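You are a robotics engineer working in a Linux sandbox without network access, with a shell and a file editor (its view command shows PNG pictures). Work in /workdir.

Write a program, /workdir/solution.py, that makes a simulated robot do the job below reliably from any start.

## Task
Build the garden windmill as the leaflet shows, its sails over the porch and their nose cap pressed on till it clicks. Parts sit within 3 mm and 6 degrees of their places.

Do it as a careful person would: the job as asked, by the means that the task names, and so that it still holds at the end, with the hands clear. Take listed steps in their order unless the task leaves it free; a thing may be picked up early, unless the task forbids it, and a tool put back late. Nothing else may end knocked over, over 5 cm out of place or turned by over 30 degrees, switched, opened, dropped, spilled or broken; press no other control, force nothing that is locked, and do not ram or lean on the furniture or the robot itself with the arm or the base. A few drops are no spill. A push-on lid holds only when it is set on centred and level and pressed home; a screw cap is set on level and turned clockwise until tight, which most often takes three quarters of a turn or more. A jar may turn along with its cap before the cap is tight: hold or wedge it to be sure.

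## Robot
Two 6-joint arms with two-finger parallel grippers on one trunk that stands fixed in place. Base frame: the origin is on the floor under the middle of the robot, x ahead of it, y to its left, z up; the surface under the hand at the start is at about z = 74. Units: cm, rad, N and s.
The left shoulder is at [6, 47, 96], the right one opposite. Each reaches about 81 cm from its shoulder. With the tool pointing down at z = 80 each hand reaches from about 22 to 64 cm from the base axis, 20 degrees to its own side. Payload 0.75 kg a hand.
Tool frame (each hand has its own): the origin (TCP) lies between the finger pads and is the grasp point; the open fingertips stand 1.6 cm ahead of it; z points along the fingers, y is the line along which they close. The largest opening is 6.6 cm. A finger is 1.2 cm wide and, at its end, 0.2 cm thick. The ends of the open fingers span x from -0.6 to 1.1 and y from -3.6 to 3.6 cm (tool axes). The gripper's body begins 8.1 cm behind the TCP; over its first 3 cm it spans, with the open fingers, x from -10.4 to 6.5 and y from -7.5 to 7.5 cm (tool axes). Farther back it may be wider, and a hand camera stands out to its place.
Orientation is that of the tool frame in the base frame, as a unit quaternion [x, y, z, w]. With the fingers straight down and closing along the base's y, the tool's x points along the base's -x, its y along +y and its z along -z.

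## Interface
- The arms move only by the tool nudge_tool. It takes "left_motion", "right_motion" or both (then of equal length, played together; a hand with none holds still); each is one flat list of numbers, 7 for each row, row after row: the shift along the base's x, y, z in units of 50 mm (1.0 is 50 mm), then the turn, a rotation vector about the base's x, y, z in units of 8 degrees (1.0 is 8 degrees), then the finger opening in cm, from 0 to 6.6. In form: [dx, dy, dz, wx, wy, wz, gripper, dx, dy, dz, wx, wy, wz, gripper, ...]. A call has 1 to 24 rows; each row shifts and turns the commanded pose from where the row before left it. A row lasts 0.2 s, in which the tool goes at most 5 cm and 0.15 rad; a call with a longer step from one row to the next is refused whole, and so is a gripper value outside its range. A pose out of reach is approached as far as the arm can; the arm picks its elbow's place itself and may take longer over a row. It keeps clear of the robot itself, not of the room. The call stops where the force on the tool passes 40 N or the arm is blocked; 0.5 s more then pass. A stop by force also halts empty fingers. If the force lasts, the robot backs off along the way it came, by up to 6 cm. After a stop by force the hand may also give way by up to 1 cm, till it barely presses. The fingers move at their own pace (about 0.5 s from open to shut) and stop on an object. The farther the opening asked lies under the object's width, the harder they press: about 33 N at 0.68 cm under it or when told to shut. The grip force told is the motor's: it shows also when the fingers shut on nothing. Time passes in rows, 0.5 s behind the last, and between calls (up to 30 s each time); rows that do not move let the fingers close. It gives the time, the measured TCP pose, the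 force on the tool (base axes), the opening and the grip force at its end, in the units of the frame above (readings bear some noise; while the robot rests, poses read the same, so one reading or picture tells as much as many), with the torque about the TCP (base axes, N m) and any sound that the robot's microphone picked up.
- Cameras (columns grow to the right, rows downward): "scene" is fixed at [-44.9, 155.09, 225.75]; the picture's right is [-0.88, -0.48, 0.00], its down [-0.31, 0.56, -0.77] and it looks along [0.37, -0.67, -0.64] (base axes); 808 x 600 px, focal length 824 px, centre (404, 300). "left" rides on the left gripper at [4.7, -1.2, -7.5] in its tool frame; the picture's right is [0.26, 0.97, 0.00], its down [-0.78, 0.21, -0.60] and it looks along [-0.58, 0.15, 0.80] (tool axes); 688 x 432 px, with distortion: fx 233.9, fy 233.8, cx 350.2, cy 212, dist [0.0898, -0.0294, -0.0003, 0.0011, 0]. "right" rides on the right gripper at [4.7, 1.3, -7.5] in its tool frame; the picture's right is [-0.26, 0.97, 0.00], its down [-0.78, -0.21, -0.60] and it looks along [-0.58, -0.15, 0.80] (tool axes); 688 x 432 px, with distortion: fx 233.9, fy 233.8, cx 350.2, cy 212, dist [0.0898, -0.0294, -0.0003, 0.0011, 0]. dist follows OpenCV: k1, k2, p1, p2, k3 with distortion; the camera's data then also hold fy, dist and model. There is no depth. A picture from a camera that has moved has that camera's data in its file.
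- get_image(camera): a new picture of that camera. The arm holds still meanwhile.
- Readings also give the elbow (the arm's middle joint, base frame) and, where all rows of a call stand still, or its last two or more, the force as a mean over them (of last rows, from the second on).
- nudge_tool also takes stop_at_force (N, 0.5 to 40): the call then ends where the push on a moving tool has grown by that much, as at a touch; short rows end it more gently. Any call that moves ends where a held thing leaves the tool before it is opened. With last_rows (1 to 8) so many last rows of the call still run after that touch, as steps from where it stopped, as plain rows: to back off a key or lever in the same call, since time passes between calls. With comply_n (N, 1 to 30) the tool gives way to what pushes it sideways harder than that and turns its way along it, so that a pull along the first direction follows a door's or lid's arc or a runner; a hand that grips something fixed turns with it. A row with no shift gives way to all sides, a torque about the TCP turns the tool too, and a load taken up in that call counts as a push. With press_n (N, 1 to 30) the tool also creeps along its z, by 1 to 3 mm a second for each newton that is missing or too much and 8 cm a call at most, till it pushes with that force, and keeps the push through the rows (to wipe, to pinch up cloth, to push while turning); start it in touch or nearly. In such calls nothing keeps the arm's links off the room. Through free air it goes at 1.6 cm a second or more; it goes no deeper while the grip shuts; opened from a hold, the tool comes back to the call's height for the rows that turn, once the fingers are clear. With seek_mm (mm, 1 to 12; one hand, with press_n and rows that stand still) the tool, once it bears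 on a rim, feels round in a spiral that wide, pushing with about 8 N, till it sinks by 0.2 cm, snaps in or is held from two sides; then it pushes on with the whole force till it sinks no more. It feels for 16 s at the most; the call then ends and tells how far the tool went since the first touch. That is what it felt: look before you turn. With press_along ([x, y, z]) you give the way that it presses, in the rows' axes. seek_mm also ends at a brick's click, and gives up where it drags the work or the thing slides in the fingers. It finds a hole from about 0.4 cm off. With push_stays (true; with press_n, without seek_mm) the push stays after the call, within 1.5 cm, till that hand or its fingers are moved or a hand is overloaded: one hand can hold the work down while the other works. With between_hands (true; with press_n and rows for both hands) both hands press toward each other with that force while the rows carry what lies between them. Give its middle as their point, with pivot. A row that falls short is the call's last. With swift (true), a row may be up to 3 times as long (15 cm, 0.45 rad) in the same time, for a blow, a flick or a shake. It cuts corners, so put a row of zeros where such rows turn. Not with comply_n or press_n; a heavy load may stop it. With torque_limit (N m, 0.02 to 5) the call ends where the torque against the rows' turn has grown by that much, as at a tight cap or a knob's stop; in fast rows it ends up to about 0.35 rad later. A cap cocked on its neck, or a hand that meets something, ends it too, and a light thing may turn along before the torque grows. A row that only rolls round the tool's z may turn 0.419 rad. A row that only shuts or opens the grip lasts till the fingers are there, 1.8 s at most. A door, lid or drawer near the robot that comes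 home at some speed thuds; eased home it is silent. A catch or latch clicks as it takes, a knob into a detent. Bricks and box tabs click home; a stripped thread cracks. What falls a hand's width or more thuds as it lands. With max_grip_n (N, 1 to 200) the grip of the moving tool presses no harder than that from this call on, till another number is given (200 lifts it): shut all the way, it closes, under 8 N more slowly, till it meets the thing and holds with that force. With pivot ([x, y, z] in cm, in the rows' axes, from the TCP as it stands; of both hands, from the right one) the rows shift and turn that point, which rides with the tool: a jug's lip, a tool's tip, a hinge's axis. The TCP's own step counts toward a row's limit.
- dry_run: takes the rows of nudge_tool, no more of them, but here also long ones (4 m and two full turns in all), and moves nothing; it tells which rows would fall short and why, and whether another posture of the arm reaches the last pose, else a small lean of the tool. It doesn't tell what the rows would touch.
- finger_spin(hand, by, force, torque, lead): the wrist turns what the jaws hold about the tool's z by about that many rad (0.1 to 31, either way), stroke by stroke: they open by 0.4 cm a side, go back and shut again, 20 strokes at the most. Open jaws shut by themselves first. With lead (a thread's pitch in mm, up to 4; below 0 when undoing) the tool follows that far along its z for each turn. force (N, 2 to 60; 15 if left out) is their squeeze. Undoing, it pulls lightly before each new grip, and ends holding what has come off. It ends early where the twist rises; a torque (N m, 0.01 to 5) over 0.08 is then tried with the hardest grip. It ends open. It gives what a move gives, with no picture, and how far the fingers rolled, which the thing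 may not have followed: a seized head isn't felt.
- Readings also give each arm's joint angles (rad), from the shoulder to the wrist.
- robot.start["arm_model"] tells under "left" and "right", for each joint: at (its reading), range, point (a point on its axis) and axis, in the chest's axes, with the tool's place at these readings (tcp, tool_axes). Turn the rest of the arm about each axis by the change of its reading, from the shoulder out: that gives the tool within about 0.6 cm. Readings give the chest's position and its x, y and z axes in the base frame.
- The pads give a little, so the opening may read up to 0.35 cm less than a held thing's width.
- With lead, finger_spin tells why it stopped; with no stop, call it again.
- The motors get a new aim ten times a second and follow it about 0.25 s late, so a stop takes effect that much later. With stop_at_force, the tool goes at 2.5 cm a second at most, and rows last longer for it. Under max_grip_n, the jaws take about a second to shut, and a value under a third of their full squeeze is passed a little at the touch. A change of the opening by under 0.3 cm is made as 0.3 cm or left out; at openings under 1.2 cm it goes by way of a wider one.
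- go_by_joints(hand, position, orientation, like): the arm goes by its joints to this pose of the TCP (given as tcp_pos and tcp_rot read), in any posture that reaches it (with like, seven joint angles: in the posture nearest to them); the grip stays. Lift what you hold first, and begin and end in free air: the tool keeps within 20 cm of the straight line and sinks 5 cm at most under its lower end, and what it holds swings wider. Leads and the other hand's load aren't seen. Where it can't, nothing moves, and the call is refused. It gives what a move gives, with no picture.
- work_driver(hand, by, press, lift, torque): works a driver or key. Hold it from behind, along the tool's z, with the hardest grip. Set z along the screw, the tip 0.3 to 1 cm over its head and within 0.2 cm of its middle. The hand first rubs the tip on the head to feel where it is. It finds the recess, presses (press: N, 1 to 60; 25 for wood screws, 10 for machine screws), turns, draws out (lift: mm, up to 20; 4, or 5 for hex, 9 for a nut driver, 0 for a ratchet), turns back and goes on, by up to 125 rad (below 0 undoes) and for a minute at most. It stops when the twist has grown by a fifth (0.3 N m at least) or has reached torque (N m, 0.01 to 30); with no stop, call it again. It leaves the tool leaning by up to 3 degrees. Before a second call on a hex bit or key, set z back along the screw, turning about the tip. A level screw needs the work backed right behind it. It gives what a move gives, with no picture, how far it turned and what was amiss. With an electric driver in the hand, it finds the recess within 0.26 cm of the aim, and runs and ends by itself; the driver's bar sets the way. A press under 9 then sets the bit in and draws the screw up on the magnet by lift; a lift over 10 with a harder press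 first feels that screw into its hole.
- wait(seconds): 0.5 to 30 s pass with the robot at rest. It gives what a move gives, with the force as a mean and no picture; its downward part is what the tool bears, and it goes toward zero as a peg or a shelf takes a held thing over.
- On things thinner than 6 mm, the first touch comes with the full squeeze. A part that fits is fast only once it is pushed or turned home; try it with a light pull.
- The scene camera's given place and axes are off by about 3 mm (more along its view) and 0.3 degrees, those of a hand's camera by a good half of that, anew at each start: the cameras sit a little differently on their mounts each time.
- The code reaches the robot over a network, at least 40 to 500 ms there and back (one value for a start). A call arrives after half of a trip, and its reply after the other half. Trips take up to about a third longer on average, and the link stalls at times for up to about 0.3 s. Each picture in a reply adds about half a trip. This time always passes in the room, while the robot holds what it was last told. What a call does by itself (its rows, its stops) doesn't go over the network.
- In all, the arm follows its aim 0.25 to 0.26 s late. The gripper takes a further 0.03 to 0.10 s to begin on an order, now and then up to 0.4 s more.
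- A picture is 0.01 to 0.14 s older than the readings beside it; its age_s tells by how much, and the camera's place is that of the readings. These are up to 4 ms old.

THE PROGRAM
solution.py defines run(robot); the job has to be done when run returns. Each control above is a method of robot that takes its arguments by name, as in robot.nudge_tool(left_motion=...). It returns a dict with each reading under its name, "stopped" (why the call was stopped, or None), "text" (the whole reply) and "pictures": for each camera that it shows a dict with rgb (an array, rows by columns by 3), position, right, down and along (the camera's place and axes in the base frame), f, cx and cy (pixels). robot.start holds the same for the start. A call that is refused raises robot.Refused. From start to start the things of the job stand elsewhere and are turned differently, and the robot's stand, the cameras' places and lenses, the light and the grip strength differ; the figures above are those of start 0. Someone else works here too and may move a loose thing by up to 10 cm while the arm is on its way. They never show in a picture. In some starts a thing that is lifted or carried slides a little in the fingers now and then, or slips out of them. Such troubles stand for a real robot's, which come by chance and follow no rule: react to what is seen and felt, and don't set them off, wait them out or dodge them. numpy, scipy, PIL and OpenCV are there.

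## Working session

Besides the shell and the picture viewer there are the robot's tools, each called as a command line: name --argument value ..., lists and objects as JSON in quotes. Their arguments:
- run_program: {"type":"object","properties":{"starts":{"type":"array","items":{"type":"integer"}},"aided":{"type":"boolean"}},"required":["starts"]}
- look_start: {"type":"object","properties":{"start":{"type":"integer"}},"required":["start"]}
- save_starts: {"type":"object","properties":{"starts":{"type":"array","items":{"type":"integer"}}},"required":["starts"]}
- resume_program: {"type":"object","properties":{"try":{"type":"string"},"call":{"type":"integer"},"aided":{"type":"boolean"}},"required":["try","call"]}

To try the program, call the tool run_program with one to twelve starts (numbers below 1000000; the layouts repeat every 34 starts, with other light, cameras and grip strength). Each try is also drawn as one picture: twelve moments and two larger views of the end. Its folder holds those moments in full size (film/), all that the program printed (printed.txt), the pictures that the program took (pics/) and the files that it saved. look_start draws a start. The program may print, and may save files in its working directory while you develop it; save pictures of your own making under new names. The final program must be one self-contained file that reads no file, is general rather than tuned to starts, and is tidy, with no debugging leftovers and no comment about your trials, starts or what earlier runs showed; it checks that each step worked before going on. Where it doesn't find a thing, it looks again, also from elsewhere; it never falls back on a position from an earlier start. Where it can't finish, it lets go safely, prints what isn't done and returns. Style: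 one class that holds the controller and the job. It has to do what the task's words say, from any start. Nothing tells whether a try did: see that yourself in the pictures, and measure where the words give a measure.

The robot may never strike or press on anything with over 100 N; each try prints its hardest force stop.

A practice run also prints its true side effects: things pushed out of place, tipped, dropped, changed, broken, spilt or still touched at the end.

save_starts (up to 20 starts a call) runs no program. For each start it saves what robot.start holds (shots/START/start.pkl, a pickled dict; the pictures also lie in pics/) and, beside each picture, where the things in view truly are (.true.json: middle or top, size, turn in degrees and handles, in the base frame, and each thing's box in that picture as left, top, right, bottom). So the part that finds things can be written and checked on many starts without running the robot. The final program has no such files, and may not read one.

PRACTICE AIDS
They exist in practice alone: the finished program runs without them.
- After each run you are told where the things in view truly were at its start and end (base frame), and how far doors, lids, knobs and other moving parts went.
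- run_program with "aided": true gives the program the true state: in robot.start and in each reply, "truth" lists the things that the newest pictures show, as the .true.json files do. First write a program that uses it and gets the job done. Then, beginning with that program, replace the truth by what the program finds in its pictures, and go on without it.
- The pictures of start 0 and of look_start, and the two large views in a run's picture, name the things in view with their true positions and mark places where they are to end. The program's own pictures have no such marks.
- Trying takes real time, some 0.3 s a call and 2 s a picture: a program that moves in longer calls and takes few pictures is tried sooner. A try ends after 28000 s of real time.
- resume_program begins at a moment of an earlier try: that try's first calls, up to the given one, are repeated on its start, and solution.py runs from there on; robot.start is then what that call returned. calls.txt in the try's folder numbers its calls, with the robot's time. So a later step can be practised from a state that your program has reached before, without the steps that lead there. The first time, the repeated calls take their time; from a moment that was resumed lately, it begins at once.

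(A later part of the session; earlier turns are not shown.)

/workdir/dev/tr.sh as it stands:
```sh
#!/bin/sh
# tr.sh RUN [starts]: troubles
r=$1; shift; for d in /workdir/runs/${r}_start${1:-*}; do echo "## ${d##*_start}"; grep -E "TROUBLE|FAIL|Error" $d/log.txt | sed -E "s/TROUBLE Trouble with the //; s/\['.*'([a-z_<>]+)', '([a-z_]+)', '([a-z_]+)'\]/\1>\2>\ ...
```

```bash
cd /workdir && cat src/e_belief.py
```

```text
# ---------------------------------------------------------------- the job

def seat_on(base, pose, rim, lead=np.eye(4), aside=(0, 0), yields=False, hinge=None, drop=0, enough=0.25,
            play=(0.03, 0.03, 0.015, 0.002, 0.002, 0.016)):
    """A part's place on another.

    The part comes in against the z of `lead`, which are axes on it, from a start that may lie aside, and may first
    touch `rim` short of its place. A base that yields gives way to a light push, maybe by tipping about the x of
    `hinge`. The part goes the last `drop` by its own weight, and counts as in from `enough` on. `play` is how loosely
    it sits.
    """
    return Bag(on=base, pose=pose, rim=rim, lead=lead, start=np.r_[aside, rim + 2], yields=yields, hinge=hinge,
               short=drop + 0.1 * yields, enough=enough, play=play)


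def spot_at(pose):
    return seat_on(None, pose, 0.1, level_axes(pose), enough=0.45, play=(0.3, 0.3, 0.02, 0.002, 0.002, 0.05))


STOREYS = ["large", "medium", "small"]
SAILS = ["cream", "red"]
FIXTURES = ["rack", "block", "leaflet"]
FITTINGS = ["porch", "finial"] + RAILINGS
STEPS = ["porch", "deck"] + RAILINGS + STOREYS + ["floor", "shaft", "roof", "cream", "red", "nose", "finial"]
SEATS = dict(
    porch=seat_on("foot", move(0, -5.775, 1.42), 0.5, aside=(0, -1.8), play=(0.05, 0.05, 0.015, 0.002, 0.002, 0.025)),
    deck=seat_on("foot", move(z=5.8), 1.4), large=seat_on("deck", move(z=1.8), 1.4),
    medium=seat_on("large", move(z=4.4), 1.4), small=seat_on("medium", move(z=4.2), 1.4),
    floor=seat_on("small", move(z=4.0), 1.4),
    shaft=seat_on("floor", move(0, 2.85, 2.6) @ spin(X, np.pi / 2), 0.8, move(0, -0.8, 3.5) @ spin(X, -np.pi / 2),
                  play=(0.05, 0.05, 0.02, 0.006, 0.01, 0.015)),
    roof=seat_on("floor", move(z=1.8), 1.6, play=(0.06, 0.06, 0.02, 0.003, 0.003, 0.012)),
    cream=seat_on("shaft", move(z=7.6), 3.3, yields=True, play=(0.03, 0.03, 0.08, 0.03, 0.03, 0.03)),
    red=seat_on("shaft", upright(0, 0, 8.8, np.pi / 2), 2.1, yields=True, play=(0.03, 0.03, 0.08, 0.03, 0.03, 0.04)),
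    finial=seat_on("roof", move(0, -0.1, 3.0), 1.1, drop=0.3, enough=0.55, play=(0.05, 0.05, 0.03, 0.03, 0.03, 0.03)),
    nose=seat_on("shaft", move(z=10.0), 0.9, yields=True, enough=0.45, play=(0.03, 0.03, 0.05, 0.02, 0.02, 0.02)),
    **{name: seat_on("deck", turn @ move(0, -7.7, 0.8), 0.77, yields=True, hinge=turn @ move(y=-4.8), enough=0.3,
                     play=(0.025, 0.025, 0.015, 0.02, 0.002, 0.008))
       for name, turn in zip(RAILINGS, spin(Z, np.arange(8) * np.pi / 4))})
HOLDERS = dict(
    shaft=seat_on("block", move(z=0.6), 2.6, play=(0.05, 0.05, 0.02, 0.025, 0.025, 0.03)),
    **{name: seat_on("rack", place, 0.7, play=(0.05, 0.03, 0.02, 0.01, 0.005, 0.01))
       for name, place in zip(RAILINGS, RACK_PLACES)})
LOOKALIKES = dict(foot=4, deck=2, porch=2, floor=2, roof=2, large=2, medium=2, small=2)
SEARCH_ORDER = ["red", "leaflet", "deck", "rack", "cream", "floor", *STOREYS, "roof", "block", "porch", "finial", "nose"]
OUTLOOKS = ((30, 13, -15, -5), (40, 13, -15, 4), (50, 14, -18, 17), (52, 38, -15, 15), (42, 42, -15, 3), (30, 42, -15, -5))
YARD = solid_set([(lathe(12, (21, 0), (21, 9)), "slab")], 50)
SHED_WALL = solid_set([(box(-99, 99, -99, -TABLE_HALF[Y] - 4, 0, 99), "rack")], 99)
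SCRAPE = np.array([1, 1, 8])
DRAG = 8.0
PATIENCE = 12
FOUND = 0.25
SURE = 0.47
DETOUR = 2.0
STAND_OFF = 3.5
LIFT = 3.5
SLIP = (0.3, 0.03, 0.3, 0.03, 0.15, 0.02)
NUDGE = (0.5, 0.5, 0.02, 0.002, 0.002, 0.12)
TIP = (0.03, 0.05, 0.03, 0.1, 0.015, 0.005)
JOLT = (0.4, 0.4, 0.3, 0.08, 0.08, 0.1)

ARM_DOUBTS = dict(base=(0.35, 0.35, 0.35, 0.007, 0.007, 0.007), offsets=(0.015, 0.015, 0.015, 0.045, 0.04, 0.045),
                  mount=(0.17, 0.17, 0.35, 0.003, 0.003, 0.003), sway=(0.025, 0.025, 0.025, 0.002, 0.002, 0.002))
ON_TABLE = (1.5, 1.5, 0.02, 0.002, 0.002, 0.2)


class Windmill:
    """The controller and the job."""

    def __init__(self, robot):
        self.robot = robot
        self.random = np.random.default_rng(0)
        self.parts, self.arms, self.reversible, self.table = {}, {}, {}, None
        self.unsure, self.failures, self.reviewed, self.sited, self.snapped = [], [], None, False, False
        names = [(hand, kind) for hand in HANDS for kind in ARM_DOUBTS] + ["foot"] + STEPS + FIXTURES
        self.slots = {name: slice(6 * k, 6 * k + 6) for k, name in enumerate(names)}
        self.doubt = np.zeros((6 * len(names), 6 * len(names)))
        for hand in HANDS:
            joints = np.delete(robot.start["arm_model"][hand]["at"], 2) * JOINT_SIGNS[hand]
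            mount = inv(SHOULDERS[hand] @ joint_frames(joints)[-1]) @ camera_pose(robot.start["pictures"][hand])
            self.arms[hand] = Bag(base=SHOULDERS[hand], offsets=np.zeros(6), mount=mount, sway=np.eye(4),
                                  told_mount=mount, joints=joints, aim=joints, in_step=False, parked=False,
                                  opening=WIDEST, width=WIDEST, load=None, grip=None, origin=None, push=np.zeros(6))
        self.doubt_arms()

    # ------------------------------------------------------------ what is believed to be where

    def doubt_arms(self):
        for hand in HANDS:
            for kind, spread in ARM_DOUBTS.items():
                self.tie((hand, kind), np.diag(np.square(spread)))

    def tie(self, name, noise, source=None):
        """Makes the error of a state that of `source`, a linear map of all errors, plus noise."""
        slot = self.slots[name]
        source = np.zeros((6, len(self.doubt))) if source is None else source
        shared = source @ self.doubt
        self.doubt[slot], self.doubt[:, slot] = shared, shared.T
        self.doubt[slot, slot] = shared @ source.T + noise

    def loosen(self, name, spread, axes=np.eye(4)):
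        """Allows that a part, with what rests on it, has moved by about this much, in axes given from its own."""
        root = np.zeros((len(self.doubt), 6))
        for other in self.pile(name):
            root[self.slots[other]] = adjoint(inv(self.pose_of(other)) @ self.pose_of(name) @ axes) * spread
        self.doubt += root @ root.T

    def pile(self, name):
        """A part and all that rests on it."""
        return [name] + [top for other, part in self.parts.items() if part.on == name for top in self.pile(other)]

    def pass_to(self, name, hand):
        """Takes a part to ride with this hand from now on, or with none."""
        part, pose, motion = self.parts[name], self.pose_of(name), self.part_motion(name)
        self.arms[hand or part.hand].load = hand and name
        if hand:
            pose, motion = inv(self.camera(hand)) @ pose, motion - self.hand_motion(hand, pose)
            part.on = part.seat = None
        part.pose, part.hand = pose, hand
        self.tie(name, 0, motion)

    def enter(self, name, pose, spread, on=None, axes=np.eye(4)):
        """Takes a part to be at this pose, resting on another part or else on the table."""
        source = adjoint(inv(pose) @ self.pose_of(on)) @ self.part_motion(on) if on else None
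        self.parts[name] = Bag(model=MODELS[name], pose=pose, hand=None, on=on, seat=None)
        self.tie(name, 0, source)
        self.loosen(name, spread, axes)

    def set_down(self, name, pose, spread):
        """Takes a part to rest at about this pose, on the table or on or against a pair of sails that lies there."""
        corners = apply(pose, MODELS[name].corners)
        sole = corners[corners[:, Z] < corners[:, Z].min() + 0.05]
        on, level, heights = None, 0, np.array([0.39, 0.6, 1.2])
        for sails in self.parts.keys() & SAILS if name in ("finial", "nose") else ():
            probes = np.r_[sole.mean(0)[:2], TABLE - 0.1] + np.outer(heights, UP)
            away = distance_to(MODELS[sails].bulk, apply(inv(self.pose_of(sails)), probes))
            if away.min() < 1.5:
                on, level = sails, max(level, *heights * (away < 0.05))
        self.enter(name, shifted(pose, (TABLE + level - sole[:, Z].min()) * UP),
                   (spread, spread, 0.2 if on else 0.02, 0.002, 0.002, 0.08), axes=inv(pose) @ move(*sole.mean(0)))
        self.parts[name].on = on

    def chain(self, name):
        """A part and those that bear it, as far as they sit in seats."""
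        return [name] + (self.chain(self.parts[name].on) if self.parts[name].seat else [])

    def seat(self, name, seat):
        """Takes a part to sit in a seat, as loosely as that lets it."""
        self.enter(name, self.seat_pose(seat), seat.play, seat.on, seat.lead)
        self.parts[name].seat = seat

    def mounted(self, name):
        return name in self.parts and self.parts[name].seat is SEATS.get(name, False)

    def settle(self):
        """Takes the parts of the mill to have sunk back into their seats after a touch, where their play lets them lie."""
        seats = {name: self.parts[name].seat for name in self.pile("foot") if self.parts[name].seat}
        offs = [self.off_seat(name, seat) * (1, 1, 0, 0, 0, 1) for name, seat in seats.items()]
        for (name, seat), off in zip(seats.items(), offs):
            self.seat(name, seat)
            self.parts[name].pose = self.entry(seat) @ twist(np.clip(off / seat.play, -1.5, 1.5) * seat.play) @ inv(seat.lead)

    def allow_lean(self, seat):
        """Allows that the parts under a seat have given way a little to a push."""
        for base in self.chain(seat.on):
            self.loosen(base, (0.02, 0.02, 0.04, 0.01, 0.01, 0.007))

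    def seat_pose(self, seat):
        return self.pose_of(seat.on) @ seat.pose if seat.on else seat.pose

    def entry(self, seat):
        """Axes at the end of a part's way into a seat; z points back along that way."""
        return self.seat_pose(seat) @ seat.lead

    def off_seat(self, name, seat):
        """The twist by which a part lies off a seat, in the axes of its entry."""
        return untwist(inv(self.entry(seat)) @ self.pose_of(name) @ seat.lead)

    def entered(self, name, seat):
        """Whether a part is at least part of the way into a seat."""
        off = self.off_seat(name, seat)
        return length(off[:2]) < 0.5 and length(off[3:]) < 0.2 and -0.5 < off[Z] < seat.rim + 0.4

    def upset_of(self, name):
        """The part at the bottom of those that bear this one, and how it may have been disturbed."""
        base = self.chain(name)[-1]
        return {base: (JOLT if self.parts[base].on else NUDGE, level_axes(self.pose_of(base)))}

    def set_joints(self, hand, joints):
        """Notes a new posture; the part of the arm's error that depends on posture fades with the change."""
        arm, slot = self.arms[hand], self.slots[hand, "sway"]
        kept = np.exp(-length(joints - arm.joints) / 0.6)
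        arm.joints, arm.sway = joints, twist(kept * untwist(arm.sway))
        self.tie((hand, "sway"), (1 - kept ** 2) * np.diag(np.square(ARM_DOUBTS["sway"])),
                 kept * np.eye(len(self.doubt))[slot])

    def tool(self, hand, joints=None):
        arm = self.arms[hand]
        return arm.base @ joint_frames((arm.joints if joints is None else joints) + arm.offsets)[-1] @ arm.sway

    def camera(self, hand, joints=None):
        return self.tool(hand, joints) @ self.arms[hand].mount

    def joints_for(self, hand, tool):
        arm = self.arms[hand]
        return solve_joints(inv(arm.base) @ tool @ inv(arm.sway)) - arm.offsets

    def pose_of(self, name):
        """A part's pose in the base frame; that of a held part is kept from the hand's camera."""
        part = self.parts[name]
        return self.camera(part.hand) @ part.pose if part.hand else part.pose

    def hand_motion(self, hand, pose):
        """How all errors move a pose that rides with the hand's camera, in that pose's axes."""
        arm, motion, into = self.arms[hand], np.zeros((6, len(self.doubt))), inv(pose)
        for kind, axes in (("base", arm.base), ("sway", self.tool(hand)), ("mount", self.camera(hand))):
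            motion[:, self.slots[hand, kind]] = adjoint(into @ axes)
        motion[:, self.slots[hand, "offsets"]] = joint_motion(arm.joints + arm.offsets, inv(arm.base) @ pose)
        return motion

    def part_motion(self, name):
        """How all errors move a part, in its own axes."""
        hand = self.parts[name].hand
        motion = self.hand_motion(hand, self.pose_of(name)) if hand else np.zeros((6, len(self.doubt)))
        motion[:, self.slots[name]] = np.eye(6)
        return motion

    def correct(self, motion, information, pull):
        """The Kalman update for evidence about the twist that `motion` maps the errors to."""
        shared = self.doubt @ motion.T
        gain = shared @ inv(np.eye(len(motion)) + information @ motion @ shared)
        self.doubt -= gain @ information @ shared.T
        self.doubt = (self.doubt + self.doubt.T) / 2
        steps = (gain @ pull).reshape(-1, 6)
        for name, step, change in zip(self.slots, steps, twist(steps)):
            if name in self.parts:
                self.parts[name].pose = self.parts[name].pose @ change
            elif isinstance(name, tuple):
                arm, kind = vars(self.arms[name[0]]), name[1]
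                arm[kind] = arm[kind] + step if kind == "offsets" else arm[kind] @ change

    # ------------------------------------------------------------ seeing

    def snap(self, hand):
        """A new picture from a hand's camera, with the fingers masked."""
        arm = self.arms[hand]
        view = develop(self.robot.get_image(camera=hand)["pictures"][hand])
        self.set_joints(hand, solve_joints(inv(SHOULDERS[hand]) @ view.pose @ inv(arm.told_mount)))
        view.hand, view.joints, view.pose, view.whole = hand, arm.joints, self.camera(hand), view.free.copy()
        view.jaws, arm.view = self.jaws(view.pose), view
        for corners in (FINGER, KNUCKLE):
            for jaw in np.split(jaw_points(corners, arm.width), 2):
                blank_out(view, view.free, apply(inv(arm.mount), jaw), 5)
        return view

    def jaws(self, camera):
        """All four fingers as bodies, in a camera's axes."""
        return [(JAW, inv(camera) @ self.tool(hand) @ np.diag([1, side, 1, 1]) @ move(y=arm.width / 2))
                for hand, arm in self.arms.items() for side in (1, -1)]

    def recall(self, view):
        """Puts the belief about an arm into the posture in which it took this picture."""
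        self.set_joints(view.hand, view.joints)
        view.pose = self.camera(view.hand)

    def scene(self, view, thing, pose, but=None):
        """A thing at this pose and, behind it in the list, the parts that may overlap it in the picture."""
        into = inv(view.pose)
        bodies = [(thing, into @ pose)]
        bodies += [(part.model, into @ self.pose_of(name)) for name, part in self.parts.items() if name != but]
        bodies += view.jaws
        boxes = [project(view, apply(at, solids.corners)) for solids, at in bodies]
        return [body for body, corners in zip(bodies, boxes)
                if (corners.min(0) <= boxes[0].max(0)).all() and (corners.max(0) >= boxes[0].min(0)).all()]

    def scene_of(self, view, name):
        return self.scene(view, MODELS[name], self.pose_of(name), name)

    def observe(self, view, name, guess=None, upset=None):
        """Fits a part to a picture and, if it is found there, learns from it. Gives the fit or None.

        An upset is a spread and axes by which the part may have moved; it counts if the picture clearly says so.
        """
        view.pose, pose = self.camera(view.hand), self.pose_of(name)
        if self.parts[name].hand == view.hand:
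            view = changed(view, free=view.whole)
        motion = self.part_motion(name) - self.hand_motion(view.hand, pose)
        noise = self.fit_noise(view, self.parts[name].model, pose)
        spread, bodies = motion @ self.doubt @ motion.T + noise, self.scene_of(view, name)
        if guess is None:
            fit = fit_body(view, bodies, spread, self.random)
        else:
            fit = fit_body(view, [(self.parts[name].model, guess)], 100 * noise, self.random)
            fit.pull += fit.information @ untwist(inv(pose) @ view.pose @ guess)
        moved, least = 0, 1.3 * support(fit) + 0.7 if fit else 0
        for scale in (0.3, 1, 1) if upset else ():
            root = adjoint(upset[1]) * upset[0] * scale
            other = fit_body(view, bodies, spread + root @ root.T, self.random)
            if other and other.quality > 0.29 and support(other) > least:
                fit, moved, least = other, scale, 1.1 * support(other)
        part = self.parts[name]
        if upset and (part.hand or part.on) and fit and fit.quality <= FOUND:
            jump = far_fit(view, bodies, spread, upset, 2 * support(fit) + 10, self.random)
            if jump is not None:
                self.trace("jump", name, untwist(inv(upset[1]) @ jump @ upset[1]))
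                part.pose = part.pose @ jump
                self.loosen(name, np.multiply(upset[0], 2), inv(jump) @ upset[1])
                return self.observe(view, name)
        if moved:
            self.trace("upset", name, moved, fit.step, support(fit))
            self.loosen(name, np.multiply(upset[0], moved), upset[1])
        if fit:
            fit.found = fit.quality > FOUND
            if fit.found:
                damping = inv(np.eye(6) + fit.information @ noise)
                self.correct(motion, damping @ fit.information, damping @ fit.pull)
        return fit

    def look(self, hand, **upsets):
        """Takes a picture and learns from every part in it, the largest first and those that may have moved last."""
        view, ranks = self.snap(hand), {}
        for name, part in self.parts.items():
            points = apply(inv(view.pose) @ self.pose_of(name), part.model.bulk.points)
            pixels = project(view, points)
            pixels = pixels[lookup(view.whole if part.hand else view.free, pixels) > 0]
            if len(pixels) > 2 and name != "leaflet" and length(points).min() < 45:
                ranks[name] = bool(upsets.keys() & self.chain(name)), name not in upsets, -length(np.ptp(pixels, axis=0))
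        view.fits = {name: self.observe(view, name, upset=upsets.get(name)) for name in sorted(ranks, key=ranks.get)}
        view.found = [name for name, fit in view.fits.items() if fit and fit.found]
        return view

    def pin(self, motion, off, spread):
        """Learns that a twist, believed to be `off`, is in fact nil within this spread."""
        information = np.diag(np.power(spread, -2.0))
        self.correct(motion, information, -information @ off)

    @staticmethod
    def fit_noise(view, thing, pose):
        """The error that a fit keeps however many edges it has, from blur and flaws of the model."""
        sight = place_of(inv(pose) @ view.pose) - thing.middle
        across = 0.004 + 0.1 * length(sight) / view.f
        noise = np.diag(np.repeat([across ** 2, (0.001 + 0.7 * across / thing.radius) ** 2], 3))
        noise[:3, :3] += np.outer(sight, sight) * (0.7 * across / thing.radius) ** 2
        return adjoint(move(*thing.middle)) @ noise @ adjoint(move(*thing.middle)).T

    def mark_claimed(self, views, under=()):
        """Marks what known parts account for; those named as `under` count as ground to stand on."""
        for view in views:
            view.pose, view.unclaimed, view.ground = self.camera(view.hand, view.joints), view.free.copy(), view.wood.copy()
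            for name, part in self.parts.items():
                mask = np.ones_like(view.free) if name in under else view.unclaimed
                for corners, _ in part.model.bulk.shapes:
                    blank_out(view, mask, apply(inv(view.pose) @ self.pose_of(name), corners), 1)
                for paint in np.unique(part.model.paints, axis=0) if name in under else ():
                    like = likeness(view, view.tone[mask == 0], paint, np.float32(1))
                    view.ground[mask == 0] = np.maximum(view.ground[mask == 0], like)

    def on_table(self, points, margin=0.5):
        return (np.abs(apply(inv(self.table), points)) < TABLE_HALF - margin)[..., :2].all(-1)

    def locate(self, views, thing, allowed, rests=(np.eye(4),), slack=1.5):
        """The best place for a thing by colours and edges, or None if there is no good one."""
        best = None
        for rest in rests:
            for rank, found in enumerate(search(views, thing, rest, self.random, allowed)):
                if rank >= (4 if best and best.merit > SURE else 10):
                    break
                root = adjoint(inv(rest)) * (0.3, 0.3, 0.15, 0.01, 0.01, 0.02 + 0.2 / thing.radius) * slack
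                fits = [fit_body(view, self.scene(view, thing, found.pose), root @ root.T, self.random)
                        for view in found.views if found.score > 0.01]
                found.fits, found.rest = [fit for fit in fits if fit], rest
                if found.fits:
                    counts = np.array([len(fit.weights) for fit in found.fits])
                    found.quality = counts @ [fit.quality for fit in found.fits] / (20 + counts.sum())
                    found.merit = found.quality + 0.5 * found.score
                    self.trace("cand", thing.key, place_of(found.pose)[:2], yaw_of(found.pose) / DEG, found.score, found.quality, rest[Z, Z])
                    if found.merit > (best.merit if best else 0.27):
                        best = found
        if best:
            step = max(best.fits, key=lambda fit: fit.quality * fit.weights.sum()).step
            best.pose = standing(stance_of(best.pose @ twist(step) @ inv(best.rest))) @ best.rest
        return best

    def learn_from(self, views, names):
        """Learns from pictures of a round that the arms have just ended."""
        for view in views:
            self.recall(view)
            for name in names:
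                self.observe(view, name)
        for view in views:
            self.recall(self.arms[view.hand].view)

    def face_right_way(self, views, name):
        """Turns the belief about a nearly symmetric part the way the colours say, and notes if they leave doubt."""
        turns = LOOKALIKES[name]
        ways, misses = spin(Z, np.arange(turns) * 2 * np.pi / (turns * MODELS[name].turns)), 0
        for view in views:
            view.pose = self.camera(view.hand, view.joints)
            (thing, pose), *others = self.scene_of(view, name)
            misses += mismatches(view, [[(thing, pose @ way)] + others for way in ways], apply(pose, thing.corners))
        self.relabel(name, ways[misses.argmin()])
        self.reversible[name] = np.diff(np.sort(misses))[0] < 90
        self.trace("facing", name, misses - misses.min())

    def relabel(self, name, turn):
        """Gives a part new axes, as where a turn leaves it the same."""
        self.parts[name].pose = self.parts[name].pose @ turn
        self.tie(name, 0, adjoint(inv(turn)) @ np.eye(len(self.doubt))[self.slots[name]])

    def anchor_cameras(self, views):
        """Finds the foot with each hand's camera, which sets the arms' geometry roughly right."""
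        self.mark_claimed(views)
        sightings = []
        for hand in HANDS:
            finds = [self.locate([view], MODELS["foot"], ahead, slack=3) for view in views if view.hand == hand]
            found = max(filter(None, finds), key=lambda found: found.merit * len(found.fits[0].weights) ** 0.3)
            sightings.append((found.views[0], inv(found.views[0].pose) @ found.pose))
        pose = sightings[0][0].pose @ sightings[0][1]
        for _ in range(2):
            self.doubt_arms()
            self.enter("foot", standing(stance_of(pose)), np.multiply(ON_TABLE, (4, 4, 1, 1, 1, 1)))
            for view, seen in sightings:
                self.recall(view)
                quarters = round((yaw_of(pose) - yaw_of(view.pose @ seen)) / (np.pi / 2))
                self.observe(view, "foot", seen @ spin(Z, quarters * np.pi / 2))
            self.learn_from(views, ["foot"])
            pose = self.pose_of("foot")
        self.mark_claimed(views)
        self.table = find_table(views)

    def discover(self, views, name, allowed):
        """Looks for a thing in the pictures and enters it anew, with whatever sits on it."""
        seats = {other: seat for other, seat in HOLDERS.items() if seat.on == name}
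        known = dict(self.parts)
        if name in known:
            seats = {other: known[other].seat for other in self.pile(name)[1:] if self.chain(other)[-1] == name}
        self.parts = {other: part for other, part in known.items() if other not in (name, *seats)}
        self.mark_claimed(views, under=SAILS if name in ("finial", "nose") else ())
        found = self.locate(views, laden(name, seats), allowed, [np.eye(4), *TOPPLED.get(name, [])],
                            6 if name == "leaflet" else 1.5)
        self.parts = known
        if found:
            self.set_down(name, found.pose, 3 if name == "leaflet" else 0.3)
            if name in LOOKALIKES and not seats:
                self.face_right_way(found.views, name)
            for other, seat in seats.items():
                self.seat(other, seat)
            self.learn_from(found.views, [name, *seats])
        return found

    def trace(self, *what):
        pass
```

```bash
cd /workdir && cat src/b_models.py
```

```text
# ---------------------------------------------------------------- solid models

PAINTS = dict(
    table=(217, 177, 113), green=(96, 130, 93), brick=(235, 140, 100), slab=(188, 180, 152),
    white=(295, 290, 262), pale=(278, 236, 150), thatch=(194, 160, 98), tar=(100, 92, 78),
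    red=(250, 95, 70), cream=(255, 243, 197), yellow=(295, 238, 90), rack=(146, 111, 68),
    block=(195, 148, 92), iron=(80, 72, 62), plank=(228, 183, 107), door=(96, 130, 93), hole=(45, 40, 32),
    frame=(252, 248, 214), paper=(330, 330, 310))
SIDE_LIGHT = np.array([0.52, 0.46, 0.39])


def box(x0, x1, y0, y1, z0, z1):
    return np.array([(x, y, z) for x in (x0, x1) for y in (y0, y1) for z in (z0, z1)], float)


def post(width, depth, z0, z1):
    return box(-width / 2, width / 2, -depth / 2, depth / 2, z0, z1)


def stub(width, depth, z0, z1):
    """A post with a bevelled top."""
    return np.vstack([post(width, depth, z0, z1 - 0.22), post(width - 0.3, depth - 0.3, z0, z1)[1::2]])


def lathe(sides, *rings):
    """Corners of a solid with a regular section; each ring is a width across flats and a height."""
    angles = (np.arange(sides) + 0.5) * 2 * np.pi / sides
    scale = 0.5 / np.cos(np.pi / sides)
    return np.array([(w * scale * np.cos(a), w * scale * np.sin(a), z) for w, z in rings for a in angles])


def prism(outline, y0, y1):
    return np.array([(x, y, z) for y in (y0, y1) for x, z in outline], float)


def around(times, shapes):
    return [(apply(spin(Z, k * 2 * np.pi / times), corners), paint)
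            for k in range(times) for corners, paint in shapes]


def mirrored(shapes):
    return [(corners * (side, 1, 1), paint) for side in (1, -1) for corners, paint in shapes]


def solid_set(shapes, spacing):
    """Face planes and points along the edges of a union of convex, painted solids; faces in narrow gaps are darker."""
    planes, middles, points, tangents = [], [], [], []
    for corners, _ in shapes:
        faces = ConvexHull(corners).equations
        faces = faces[np.unique(faces.round(4) + 0.0, axis=0, return_index=True)[1]]
        on_face = (np.abs(corners @ faces[:, :3].T + faces[:, 3]) < 1e-3).astype(int)
        planes.append(faces)
        middles += list(on_face.T @ corners / on_face.sum(0)[:, None])
        for a, b in corners[np.argwhere(np.triu(on_face @ on_face.T, 1) >= 2)]:
            count = max(1, round(length(b - a) / spacing))
            points += [a + (b - a) * (k + 0.5) / count for k in range(count)]
            tangents += [unit(b - a)] * count
    counts = [len(faces) for faces in planes]
    corners = np.vstack([corners for corners, _ in shapes])
    solids = Bag(shapes=shapes, planes=np.vstack(planes), first=np.cumsum([0] + counts[:-1]),
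                 owner=np.repeat(np.arange(len(shapes)), counts), corners=corners,
                 low=corners.min(0), high=corners.max(0),
                 paints=np.repeat([PAINTS[paint] for _, paint in shapes], counts, axis=0).astype(float))
    near, far = (distance_to(solids, middles + away * solids.planes[:, :3]) for away in (0.1, 0.45))
    solids.paints[(near > 0) & (far < 0)] *= 0.45
    outside = distance_to(solids, np.array(points)) > -1e-3
    solids.points, solids.tangents = np.array(points)[outside], np.array(tangents)[outside]
    return solids


def distance_to(solids, points):
    """A lower bound of each point's distance from the solids; below zero inside."""
    heights = points @ solids.planes[:, :3].T + solids.planes[:, 3]
    return np.maximum.reduceat(heights, solids.first, axis=1).min(1)


def model(shapes, key, turns=1, bulk=None, grips=()):
    """A thing: its looks, the paint that gives it away, its symmetry, its bulk and where to hold it."""
    thing = solid_set(shapes, 0.16)
    thing.key, thing.turns, thing.grips, thing.templates = key, turns, grips, {}
    thing.likes = spin(Z, np.arange(turns) * 2 * np.pi / turns)
    thing.bulk = solid_set([(corners, key) for corners in bulk] if bulk else shapes, 1.2)
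    thing.radius, thing.middle = length(thing.corners[:, :2]).max(), (thing.low + thing.high) / 2
    thing.weight = 0.006 * sum(ConvexHull(corners).volume for corners, _ in shapes)
    return thing


def grip(across, width, depth, tilts, at=(0, 0), spare=1.4, cost=0.0):
    """Jaws closing at these headings, fingertips down to this height, the tool leaning by these angles."""
    return [Bag(pose=upright(*at, depth + 0.3 * np.cos(t) + 0.5 * abs(np.sin(t)), a * DEG) @ spin(Y, np.pi + t) @ inv(PAD),
                width=width, skew=0, opening=min(width + spare, WIDEST), cost=cost + (abs(t) - abs(tilts[0]) * DEG) ** 2)
            for a in across for t in np.multiply(tilts, DEG)]


def cocking(grip, opening):
    """By how much a part must be turned between the jaws to keep them this far open."""
    angles = np.linspace(0, 0.7, 15)
    return np.interp(opening + 0.05, grip.width / np.cos(angles) + np.tan(angles), angles)


PAD = move(0.4, 0, 1.25)
WIDEST = 6.6
BY_X, BY_Y = (90, 270), (0, 180)
LEANS = (0, 10, -10, 20, -20, 30, -30, 40, -40, 50, -50, 60, -60)


def pegged(shapes, height, key, turns, bulk):
    peg = stub(3, 3, height, height + 1.41)
    return model(shapes + [(peg, "pale")], key, turns, bulk + [peg], grip(BY_X + BY_Y, 3.0, height + 0.25, LEANS))


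def foot_model():
    slab, body = stub(15, 15, 0, 1.42), lathe(8, (9.6, 1.42), (9.6, 5.79))
    frame = mirrored([(box(1.37, 1.69, -6.75, -4.7, 1.42, 1.91), "frame")])
    frame.append((box(-1.69, 1.69, -7.09, -6.75, 1.42, 1.91), "frame"))
    windows = around(4, [(box(-0.7, 0.7, -4.91, -4.7, 2.93, 4.6), "slab")])[1:]
    return pegged([(slab, "slab"), (body, "brick")] + frame + windows, 5.79, "brick", 1,
                  [slab, body, box(-1.69, 1.69, -7.09, -4.7, 1.42, 1.91)])


def porch_model():
    return model([(post(2.6, 1.8, 0, 3.19), "white"), (prism([(-1.3, 3.19), (1.3, 3.19), (0, 3.92)], -0.9, 0.9), "red"),
                  (box(-0.79, 0.79, -0.95, -0.8, 0.6, 2.91), "door")], "red",
                 grips=grip(BY_X, 2.6, 2.0, LEANS) + grip(BY_Y, 1.85, 2.0, LEANS))


def deck_model():
    slant = np.tan(np.pi / 8)
    walls = [[(side * r * slant, -r, 0) for side in (1, -1) for r in radii] for radii in ((7.08, 7.41), (7.99, 8.3))]
    end = np.array([(2.74, -7.41, 0), (2.74, -7.99, 0)])
    walls.append(np.vstack([end, apply(spin(Z, np.pi / 4), end * (-1, 1, 1)), [(7.99 * slant, -7.99, 0)]]))
    rim = around(8, [(np.vstack([wall + 0.8 * UP, wall + 1.57 * UP]), "green") for wall in walls])
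    plinth = lathe(8, (9.2, 0.8), (9.2, 1.8))
    return pegged([(lathe(8, (16.6, 0), (16.6, 0.8)), "plank"), (plinth, "white")] + rim, 1.8, "white", 4,
                  [lathe(8, (16.6, 0), (16.6, 1.57)), plinth])


def railing_model():
    balusters = [(post(0.42, 0.37, 1.1, 2.62) + (0.82 * k, 0, 0), "white") for k in range(-3, 4)]
    return model([(stub(5.4, 0.5, -1.1, 0) * (1, 1, -1), "white"), (post(5.4, 0.48, 2.62, 3.2), "white")] + balusters,
                 "white", 2, [post(5.4, 0.5, 0, 3.2)],
                 grip(BY_Y, 0.5, 2.55, LEANS[:9]) + grip(BY_X, 5.4, 2.6, LEANS[:9], spare=0.8, cost=1.5))


def storey_model(width, height, window):
    body = lathe(8, (width, 0), (width - 1.2, height - 0.01))
    windows = around(4, [(box(-window / 2, window / 2, 0.25 - width / 2, -2, 1.35, 1.35 + 1.19 * window), "slab")])
    return pegged([(body, "thatch")] + windows, height - 0.01, "pale", 4, [body])


def floor_model():
    base = post(5.8, 7.8, 0, 1.8)
    cheeks = [box(0.5, 1.85, -2.06, 2.94, 1.8, 2.6), box(1.12, 1.85, -2.94, -2.06, 1.8, 2.6),
              box(0.5, 1.85, -3.4, -2.94, 1.8, 2.6)]
    return model([(base, "green"), (box(-1.85, 1.85, 2.94, 3.4, 1.8, 2.6), "pale"),
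                  (box(-2.4, 2.4, -3.95, -3.8, 0.33, 1.47), "white")] + mirrored([(cheek, "pale") for cheek in cheeks]),
                 "green", 1, [base, post(3.7, 6.8, 1.8, 2.6)], grip(BY_X, 3.7, 1.98, LEANS))


def shaft_model():
    pieces = [post(0.8, 1.6, 0, 7.6), post(2, 1.6, 5.0, 5.7), stub(0.8, 1.2, 7.6, 8.8), stub(0.6, 0.9, 8.8, 10.0),
              lathe(12, (0.47, 10.0), (0.47, 10.7), (0.25, 10.88))]
    return model([(piece, "iron") for piece in pieces], "iron", 2,
                 grips=grip(BY_X, 0.8, 6.6, (50, -50, 60, -60, 70, -70) + LEANS[:9]))


def roof_model():
    def arch(radius):
        return [(radius * np.cos(a), 1.2 + radius * np.sin(a)) for a in np.linspace(0, np.pi, 13)]

    body = prism([(-2.91, 0), (2.91, 0)] + arch(2.91), -3.9, 3.9)
    gable = [(prism(arch(2.48), -3.92, -3.8), "white")] + mirrored([(box(0.5, 1.95, -3.92, -3.8, 0, 1.2), "white")])
    holes = [(box(-0.5, 0.5, -3.93, -3.8, 0, 1.68), "hole"),
             (prism([(-0.35, 3), (0.35, 3), (-0.35, 4.08), (0.35, 4.08), (0, 4.12)], -0.45, 0.25), "hole")]
    return model([(body, "tar")] + gable + holes, "tar", 1, [body], grip(BY_X, 5.8, 0.5, LEANS))


def sails_model(cloth, hole_x, hole_y):
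    arm = [(box(hole_x / 2, 1.4, -1.4, 1.4, 0, 1.2), "green"),
           (box(-hole_x / 2, hole_x / 2, hole_y / 2, 1.4, 0, 1.2), "green"),
           (box(1.4, 11.6, -0.33, 0.33, 0, 0.6), "green"), (box(3.2, 11.55, -3.4, -0.33, 0, 0.39), cloth)]
    bulk = [post(2.8, 2.8, 0, 1.2), post(23.2, 0.66, 0, 0.6)] + [corners for corners, _ in around(2, arm[3:])]
    return model(around(2, arm), cloth, 2, bulk, grip(BY_Y, 2.8, 0.25, LEANS) + grip(BY_X, 2.8, 0.72, LEANS, cost=0.4))


def finial_model():
    ball = lathe(12, *[(1.19 * np.cos(a), 3.21 + 0.59 * np.sin(a)) for a in np.arange(-75, 80, 30) * DEG])
    pieces = [lathe(12, (0.3, 0), (0.56, 0.18), (0.56, 1.1)), lathe(12, (1.37, 1.1), (1.37, 2.4), (0.95, 2.6)), ball]
    return model([(piece, "red") for piece in pieces], "red", 24,
                 [lathe(8, (0.56, 0), (0.56, 1.1)), lathe(8, (1.4, 1.1), (1.4, 2.4), (1.1, 3.8))],
                 grip(range(0, 360, 15), 1.4, 1.45, LEANS + (75, -75, 90, -90)))


def nose_model():
    return model([(lathe(20, (1.99, 0), (1.99, 1.33), (1.2, 1.64), (0.3, 1.72)), "yellow")], "yellow", 24,
                 [lathe(8, (2, 0), (2, 1.7))], grip(range(0, 360, 15), 2.0, 0.3, LEANS[:11]))


RAILINGS = [f"railing {k + 1}" for k in range(8)]
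RACK_PLACES = [move(x, 3.4 * row - 5.1, 1.0) for row in range(4) for x in (-3.5, 3.5)]
RACK = [(post(14, 12.4, 0, 1.0), "rack")] + [(box(-6.75, 6.75, y + 0.31 * side, y + 0.67 * side, 1.0, 1.7), "rack")
                                             for y in (-5.1, -1.7, 1.7, 5.1) for side in (1, -1)]
BLOCK = [(post(6, 5, 0, 3.2), "block"), (box(-3, 3, -7.5, -2.5, 0, 2), "block"),
         (box(-0.35, 0.35, -5.85, -5.15, 1.9, 2.01), "hole")]
BOARD = apply(spin(X, -29 * DEG), post(42, 0.02, 0, 30.2))
MODELS = dict(
    foot=foot_model(), porch=porch_model(), deck=deck_model(), **dict.fromkeys(RAILINGS, railing_model()),
    large=storey_model(9.2, 4.4, 1.35), medium=storey_model(8.0, 4.2, 1.17),
    small=storey_model(6.8, 4.0, 1.0), floor=floor_model(), shaft=shaft_model(), roof=roof_model(),
    cream=sails_model("cream", 0.85, 1.27), red=sails_model("red", 0.96, 0.66),
    finial=finial_model(), nose=nose_model(), rack=model(RACK, "rack", 2, [post(14, 12.4, 0, 1.7)]),
    block=model(BLOCK, "block"),
    leaflet=model([(BOARD, "paper")], "paper", 1, [np.vstack([BOARD, BOARD * (1, 1, 0)])]))
MODELS["cap"] = Bag(bulk=MODELS["roof"].bulk, grips=grip(BY_X, 5.8, 0.3, LEANS, at=(0, 1.5)))
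TOPPLED = dict(finial=[move(-1.9, 0, 0.685) @ spin(Y, np.pi / 2)])


def laden(name, seats):
    """One model for a thing and the parts that sit on it in these seats."""
    poses, shapes = {name: np.eye(4)}, list(MODELS[name].shapes)
    for other, seat in seats.items():
        poses[other], thing = poses[seat.on] @ seat.pose, MODELS[other]
        shapes += [(apply(poses[other], corners), paint) for corners, paint in (thing.bulk if other in RAILINGS else thing).shapes]
    return model(shapes, thing.key) if seats else MODELS[name]
```

```bash
cd /workdir && grep -n "^def " src/d_vision.py && sed -n '/^def fit_body/,/^def mismatches/p' src/d_vision.py
```

```text
8:def tones(rgb):
15:def plain_tones(rgb):
20:def project(view, points):
24:def rays_of(view, pixels):
28:def on_level(view, pixels, height):
34:def find_table(views):
52:def ahead(points):
57:def lookup(image, pixels):
62:def blank_out(view, mask, corners, margin):
72:def camera_pose(picture):
78:def develop(picture):
97:def cast(bodies, rays):
122:def shaded(hit, up):
129:def likeness(view, seen, colours, facing):
139:def gloss_likeness(view, seen, colours, facing):
145:def templates(thing, rest):
180:def match(view, template, spots, stride=1):
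192:def search(views, thing, rest, random, allowed):
233:def visible_edges(view, bodies):
265:def changes_across(image, edges, reach):
273:def edge_strength(view, edges, reach):
285:def rough_fit(view, edges, spread, random):
303:def fine_fit(view, edges, spread, drift):
330:def fit_body(view, bodies, spread, random):
349:def support(fit):
355:def far_fit(view, bodies, noise, upset, least, random):
367:def edge_credit(view, bodies):
373:def mismatches(view, scenes, region):
def fit_body(view, bodies, spread, random):
    """Fits the first body to the picture; None if too little of it shows."""
    (thing, pose), drift = bodies[0], np.zeros(6)
    edges = visible_edges(view, bodies)
    for turn in range(5):
        if len(edges.pixels) < 10:
            return None
        if turn == 0 and np.einsum("ij,jk,ik->i", edges.motion, spread, edges.motion).mean() > 1:
            step = rough_fit(view, edges, spread, random)
        else:
            fit = fine_fit(view, edges, spread, drift)
            step = fit.step
            if turn == 4 or np.abs(edges.motion @ step).max() < 1.2:
                fit.pull, fit.step = fit.pull + fit.information @ drift, drift + step
                return fit
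        drift = drift + step
        edges = visible_edges(view, [(thing, pose @ twist(drift))] + bodies[1:])


def support(fit):
    """How well a picture bears a fit out: the edges it accounts for, each counted once, times its quality."""
    crowd = np.exp(-np.square(fit.pixels[:, None] - fit.pixels).sum(-1) / 8) @ fit.weights
    return fit.quality * (fit.weights ** 2 / (crowd + 1e-6)).sum()


def far_fit(view, bodies, noise, upset, least, random):
    """The move of the first body, by up to several times an upset, that accounts for clearly more edges, or None."""
    (thing, pose), (spread, axes), found = bodies[0], upset, None
    for step in random.normal(size=(60, 6)) * spread * (3, 3, 3, 2, 2, 2):
        jump = axes @ twist(step) @ inv(axes)
        root = adjoint(inv(jump) @ axes) * spread
        fit = fit_body(view, [(thing, pose @ jump)] + bodies[1:], noise + root @ root.T, random)
        if fit and fit.quality > 0.35 and support(fit) > least:
            least, found = support(fit), jump @ twist(fit.step)
    return found


def edge_credit(view, bodies):
    """How many of the first body's edges show in the picture, less a share of those that should."""
    edges = visible_edges(view, bodies)
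    return (edge_strength(view, edges, 1).max(1) - 0.25 * edges.due).sum() if len(edges.due) else 0


def mismatches(view, scenes, region):
```

```bash
cd /workdir && dev/tr.sh 046 | cut -c1-330; grep -n "site\|=====" runs/046_start121/log.txt | cut -c1-200 | head -40; tail -12 runs/046_start121/printed.txt
```

```text
## 106
679 floor: the floor is not where it was. carry>take>reach_for
## 107
## 108
## 109
166 deck: the move was cut short (stopped (left hand): the held thing left the tool; the commanded pose is now the measured one). edge_to>set_aim>check_move
208 deck: the deck is nowhere to be seen. [] 244 281 317 353 389 426 461 497 533 571
## 110
## 111
868 roof: the move was cut short (stopped in row 7 (right hand): the held thing left the tool; the commanded pose is now the measured one). drive>drive>check_move
883 roof: the jaws missed the roof. carry>take>shut
## 112
29 foot: the floor is not where it was. carry>take>reach_for
## 113
## 114
## 115
## 117
## 121
827 red: the move was cut short (stopped in row 19 (right hand): the held thing left the tool; the commanded pose is now the measured one). drive>drive>check_move
906 nose: the move was cut short (out of reach). drive>drive>check_move
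906 nose: a pose is out of reach. ['deliver', 'glide', 'posture']
909 nose: the move was cut short (out of reach). drive>drive>check_move 912 914 917 919 921 923 925 927 929
17:35 ===== site cpu 14
18:35 site [42.68  7.69  1.07] [array([33.  ,  8.  , -1.05])] [] 16.35
71:130 site [33.25  8.31 -0.96] [] [] 11.09
72:130 ===== porch cpu 83
89:156 ===== deck cpu 84
117:195 ===== railing 3 cpu 88
152:243 ===== railing 2 cpu 94
177:278 ===== railing 4 cpu 100
212:325 ===== railing 1 cpu 107
238:364 ===== railing 5 cpu 112
269:408 ===== railing 8 cpu 117
295:445 ===== railing 6 cpu 122
320:480 ===== railing 7 cpu 127
349:520 ===== large cpu 132
369:552 ===== medium cpu 134
395:589 ===== small cpu 137
421:626 ===== floor cpu 141
437:650 ===== floor cpu 142
460:684 ===== shaft cpu 146
479:716 ===== roof cpu 148
503:749 ===== cream cpu 152
555:815 ===== red cpu 164
570:843 ===== red cpu 167
609:893 ===== nose cpu 174
642:932 ===== end cpu 178
Not done: nose, finial.
```

```bash
cd /workdir && sed -n 600,645p runs/046_start121/log.txt | cut -c1-330; sed -n 900,912p runs/046_start121/calls.txt | cut -c1-260; cat src/f_motion.py
```

```text
883   look left cre:30 foo:42 dec:41 roo:74 sha:59 rac:53 flo:81 lar:59 med:43 sma:57 rai7:54 rai6:82 rai8:60 rai2:46 rai5:39 red:45
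884   look right cre:45 roo:65 flo:56 sma:76 sha:21 red:58
884 lower [ 0.02 -0.02  0.26 -0.    0.    0.  ] [-0.07  0.1   0.05]
886   look left cre:31 foo:41 dec:42 roo:75 sha:35 rac:54 flo:78 lar:59 med:46 sma:66 rai7:54 rai6:87 rai8:59 rai2:58 rai5:40 red:39
887   look right cre:45 roo:52 flo:59 sma:81 sha:28 red:54
887 lower [ 0.02  0.04 -0.06 -0.   -0.   -0.  ] [-0.05  0.12  0.05]
892   look right cre:46 roo:61 flo:54 sma:63 sha:30 red:61
893   look left cre:34 foo:38 dec:45 red:47 roo:70 sha:54 rac:54 flo:81 lar:63 med:48 sma:36 rai7:56 rai6:89 rai8:77 rai2:62 rai5:40
893 left red True [-0.05  0.03  0.03 -0.   -0.   -0.  ]
893 ===== nose cpu 174
893 plan nose to None skew 0.00 left 2.11 2.00 0.34
897   look left rac:46 nos:75
901   look left rac:38 nos:69
901 at grip [-0.14  0.03 -0.05  0.    0.    0.  ]
904   look left rac:42 nos:62
904 held 1.88 [ 0.14 -0.   -0.01 -0.   -0.   -0.  ]
906 NOTE left hand out of reach, approached as far as the arm can: row 21 (row 21: the arm would meet the robot's body; short by 1.2 cm and 0.07 rad)
906 TROUBLE Trouble with the nose: the move was cut short (out of reach). ['advance', '<genexpr>', 'carry', 'deliver', 'travel', 'follow', 'drive', 'drive', 'check_move']
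906 TROUBLE Trouble with the nose: a pose is out of reach. ['deliver', 'glide', 'posture']
908 NOTE heard: thud
909 NOTE left hand out of reach, approached as far as the arm can: row 1 (row 1: the arm would meet the robot's body; short by 0.5 cm and 0.0 rad)
909 TROUBLE Trouble with the nose: the move was cut short (out of reach). ['let_go', 'glide', 'follow', 'drive', 'drive', 'check_move']
912 NOTE left hand out of reach, approached as far as the arm can: row 2 (row 2: the arm would meet the robot's body; short by 1.5 cm and 0.017 rad)
912 TROUBLE Trouble with the nose: the move was cut short (out of reach). ['review', 'nearer_hand', 'park', 'travel', 'follow', 'drive', 'drive', 'check_move']
914 NOTE left hand out of reach, approached as far as the arm can: row 1 (row 1: the arm would meet the robot's body; short by 1.0 cm and 0.017 rad)
914 TROUBLE Trouble with the nose: the move was cut short (out of reach). ['review', 'nearer_hand', 'park', 'travel', 'follow', 'drive', 'drive', 'check_move']
915 refused it found no way there; nothing moved
917 NOTE left hand out of reach, approached as far as the arm can: row 2 (row 2: the arm would meet the robot's body; short by 1.7 cm and 0.035 rad)
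917 TROUBLE Trouble with the nose: the move was cut short (out of reach). ['review', 'nearer_hand', 'park', 'travel', 'follow', 'drive', 'drive', 'check_move']
919 NOTE left hand out of reach, approached as far as the arm can: row 1 (row 1: the arm would meet the robot's body; short by 1.1 cm and 0.017 rad)
919 TROUBLE Trouble with the nose: the move was cut short (out of reach). ['review', 'nearer_hand', 'park', 'travel', 'follow', 'drive', 'drive', 'check_move']
921 NOTE left hand out of reach, approached as far as the arm can: row 1 (row 1: the arm would meet the robot's body; short by 0.7 cm and 0.017 rad)
921 TROUBLE Trouble with the nose: the move was cut short (out of reach). ['review', 'nearer_hand', 'park', 'travel', 'follow', 'drive', 'drive', 'check_move']
923 NOTE left hand out of reach, approached as far as the arm can: row 1 (row 1: the arm would meet the robot's body; short by 0.8 cm and 0.017 rad)
923 TROUBLE Trouble with the nose: the move was cut short (out of reach). ['review', 'nearer_hand', 'park', 'travel', 'follow', 'drive', 'drive', 'check_move']
925 NOTE left hand out of reach, approached as far as the arm can: row 1 (row 1: the arm would meet the robot's body; short by 0.7 cm and 0.017 rad)
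925 TROUBLE Trouble with the nose: the move was cut short (out of reach). ['review', 'nearer_hand', 'park', 'travel', 'follow', 'drive', 'drive', 'check_move']
927 NOTE left hand out of reach, approached as far as the arm can: row 1 (row 1: the arm would meet the robot's body; short by 0.5 cm and 0.017 rad)
927 TROUBLE Trouble with the nose: the move was cut short (out of reach). ['review', 'nearer_hand', 'park', 'travel', 'follow', 'drive', 'drive', 'check_move']
929 NOTE left hand out of reach, approached as far as the arm can: row 2 (row 2: the arm would meet the robot's body; short by 1.5 cm and 0.017 rad)
929 TROUBLE Trouble with the nose: the move was cut short (out of reach). ['review', 'nearer_hand', 'park', 'travel', 'follow', 'drive', 'drive', 'check_move']
932 NOTE Not done: nose, finial. []
932 ===== end cpu 178
900 1121.6 s go_by_joints
901 1121.7 s get_image
902 1122.8 s nudge_tool
903 1125.0 s nudge_tool
904 1125.1 s get_image
905 1131.1 s nudge_tool
906 1135.9 s nudge_tool
907 1136.7 s go_by_joints
908 1137.7 s nudge_tool
909 1138.5 s nudge_tool
910 1139.6 s nudge_tool
911 1140.6 s go_by_joints
912 1141.6 s nudge_tool
    # ------------------------------------------------------------ moving

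    def note(self, reply):
        """Takes in the readings of a reply; the TCP's place refines the rounded joint angles."""
        for hand, arm in self.arms.items():
            joints = np.delete(reply[f"{hand}_joint angles"], 2) * JOINT_SIGNS[hand]
            tcp = place_of(joint_frames(joints)[-1])
            rest = reply[f"{hand}_tcp_pos"] - place_of(SHOULDERS[hand]) - tcp
            self.set_joints(hand, joints + np.linalg.pinv(joint_motion(joints, move(*tcp))[:3]) @ rest)
            arm.width = reply[f"{hand}_grip_width"]
        self.snapped |= self.mounted("red") and any(sound in reply["text"] for sound in ("snap", "click"))
        return reply

    def aims(self, hand, joints, ways):
        arm = self.arms[hand]
        return aims_for(joints, ways, arm.push + (0, 0, self.parts[arm.load].model.weight if arm.load else 0, 0, 0, 0))

    def check_move(self, hands, reply):
        """Raises if a move was cut short, or if something holds a hand back that isn't meant to push."""
        if reply["stopped"] or any("out of reach" in key for key in reply):
            for arm in self.arms.values():
                arm.aim, arm.in_step = arm.joints, False
            raise RuntimeError(f"the move was cut short ({reply['stopped'] or 'out of reach'})")
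        for hand in hands:
            arm = self.arms[hand]
            due = np.clip(arm.joints, *(arm.joints + arm.aim - self.aims(hand, arm.joints, way) for way in (1, -1)))
            if length(place_of(self.tool(hand, due) - self.tool(hand))) > 1.5 and not arm.push.any():
                arm.in_step = False
                raise RuntimeError(f"the {hand} hand has met something")
        return reply

    def drive(self, **aims):
        """Sends the aims of one arm's joints, or of both arms', as rows."""
        tracks = {hand: np.vstack([self.arms[hand].aim, rows]) for hand, rows in aims.items()}
        cuts = np.ceil(np.max([strides(track, 4.5, 0.14) for track in tracks.values()], axis=0) + 1e-9)
        times = np.cumsum(np.r_[0, np.repeat(1 / cuts, cuts.astype(int))])
        for first in range(0, len(times) - 1, 24):
            orders = {}
            for hand, track in tracks.items():
                track = resample(track, np.arange(len(track)), times[first:first + 25])
                shifts, turns = tool_steps(track)
                self.arms[hand].aim = track[-1]
                rows = np.c_[shifts / 5, turns / (8 * DEG), np.full(len(shifts), self.arms[hand].opening)]
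                orders[f"{hand}_motion"] = rows.ravel().tolist()
            reply = self.check_move(aims, self.note(self.robot.nudge_tool(**orders)))
        return reply

    def set_aim(self, hand, aim):
        """Sets the aims of the joints exactly, or by rows where the robot declines that."""
        pose, arm = SHOULDERS[hand] @ joint_frames(aim)[-1], self.arms[hand]
        try:
            reply = self.note(self.robot.go_by_joints(
                hand=hand, position=place_of(pose).tolist(), orientation=Rotation.from_matrix(pose[:3, :3]).as_quat().tolist(),
                like=np.insert(aim * JOINT_SIGNS[hand], 2, 0).tolist()))
        except self.robot.Refused as why:
            self.trace("refused", why)
            return self.drive(**{hand: [aim]})
        arm.aim, arm.in_step = aim, True
        return self.check_move([hand], reply)

    def set_jaws(self, hand, opening):
        arm = self.arms[hand]
        if opening != arm.opening or opening > arm.width + 0.5:
            arm.opening = opening
            self.drive(**{hand: [arm.aim]})

    def posture(self, hand, tool):
        joints = self.joints_for(hand, tool)
        if np.min(joint_room(joints)) < -0.1:
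            raise RuntimeError("a pose is out of reach")
        return joints

    def follow(self, hand, postures, pace):
        """Goes through these postures at so many cm a row, starting and ending gently."""
        arm = self.arms[hand]
        if not arm.in_step:
            self.set_aim(hand, self.aims(hand, arm.joints, 0))
        track = np.vstack([arm.joints, postures])
        marks = np.cumsum(np.r_[0, strides(track, pace, 0.13) + 1e-9])
        speeds = np.ones(int(marks[-1]) + 2)
        speeds[[0, -1]] = 0.5
        track = resample(track, marks, np.cumsum(np.r_[0, speeds]) * marks[-1] / speeds.sum())
        ways = np.clip(np.diff(track, axis=0) / 0.0005, -1, 1)
        arm.parked = False
        return self.drive(**{hand: self.aims(hand, track, np.vstack([0.8 * ways[0], ways]))})

    def glide(self, hand, tool, pace=1.0):
        """Takes the tool straight to this pose."""
        start = self.tool(hand) @ PAD
        way = start @ twist(np.linspace(0, untwist(inv(start) @ tool @ PAD), 13)[1:]) @ inv(PAD)
        return self.follow(hand, self.posture(hand, way), pace)

    def edge_to(self, hand, joints, straight=False):
        """A short, exact move. To go straight after a turn of direction, it first takes up the friction."""
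        start = self.arms[hand].joints
        ways = np.clip((joints - start) / 0.001, -1, 1)
        if straight:
            self.set_aim(hand, self.aims(hand, start, 0.7 * ways))
        return self.set_aim(hand, self.aims(hand, joints, ways))

    def poise(self, hand, tool, back):
        """Brings the tool exactly to a pose in free air, every joint coming from the side that `back` lies on."""
        goal = self.posture(hand, tool)
        away = self.posture(hand, shifted(tool, back)) - goal
        self.edge_to(hand, goal + np.copysign(np.maximum(np.abs(away), RUN_UP), away))
        self.edge_to(hand, goal)
```

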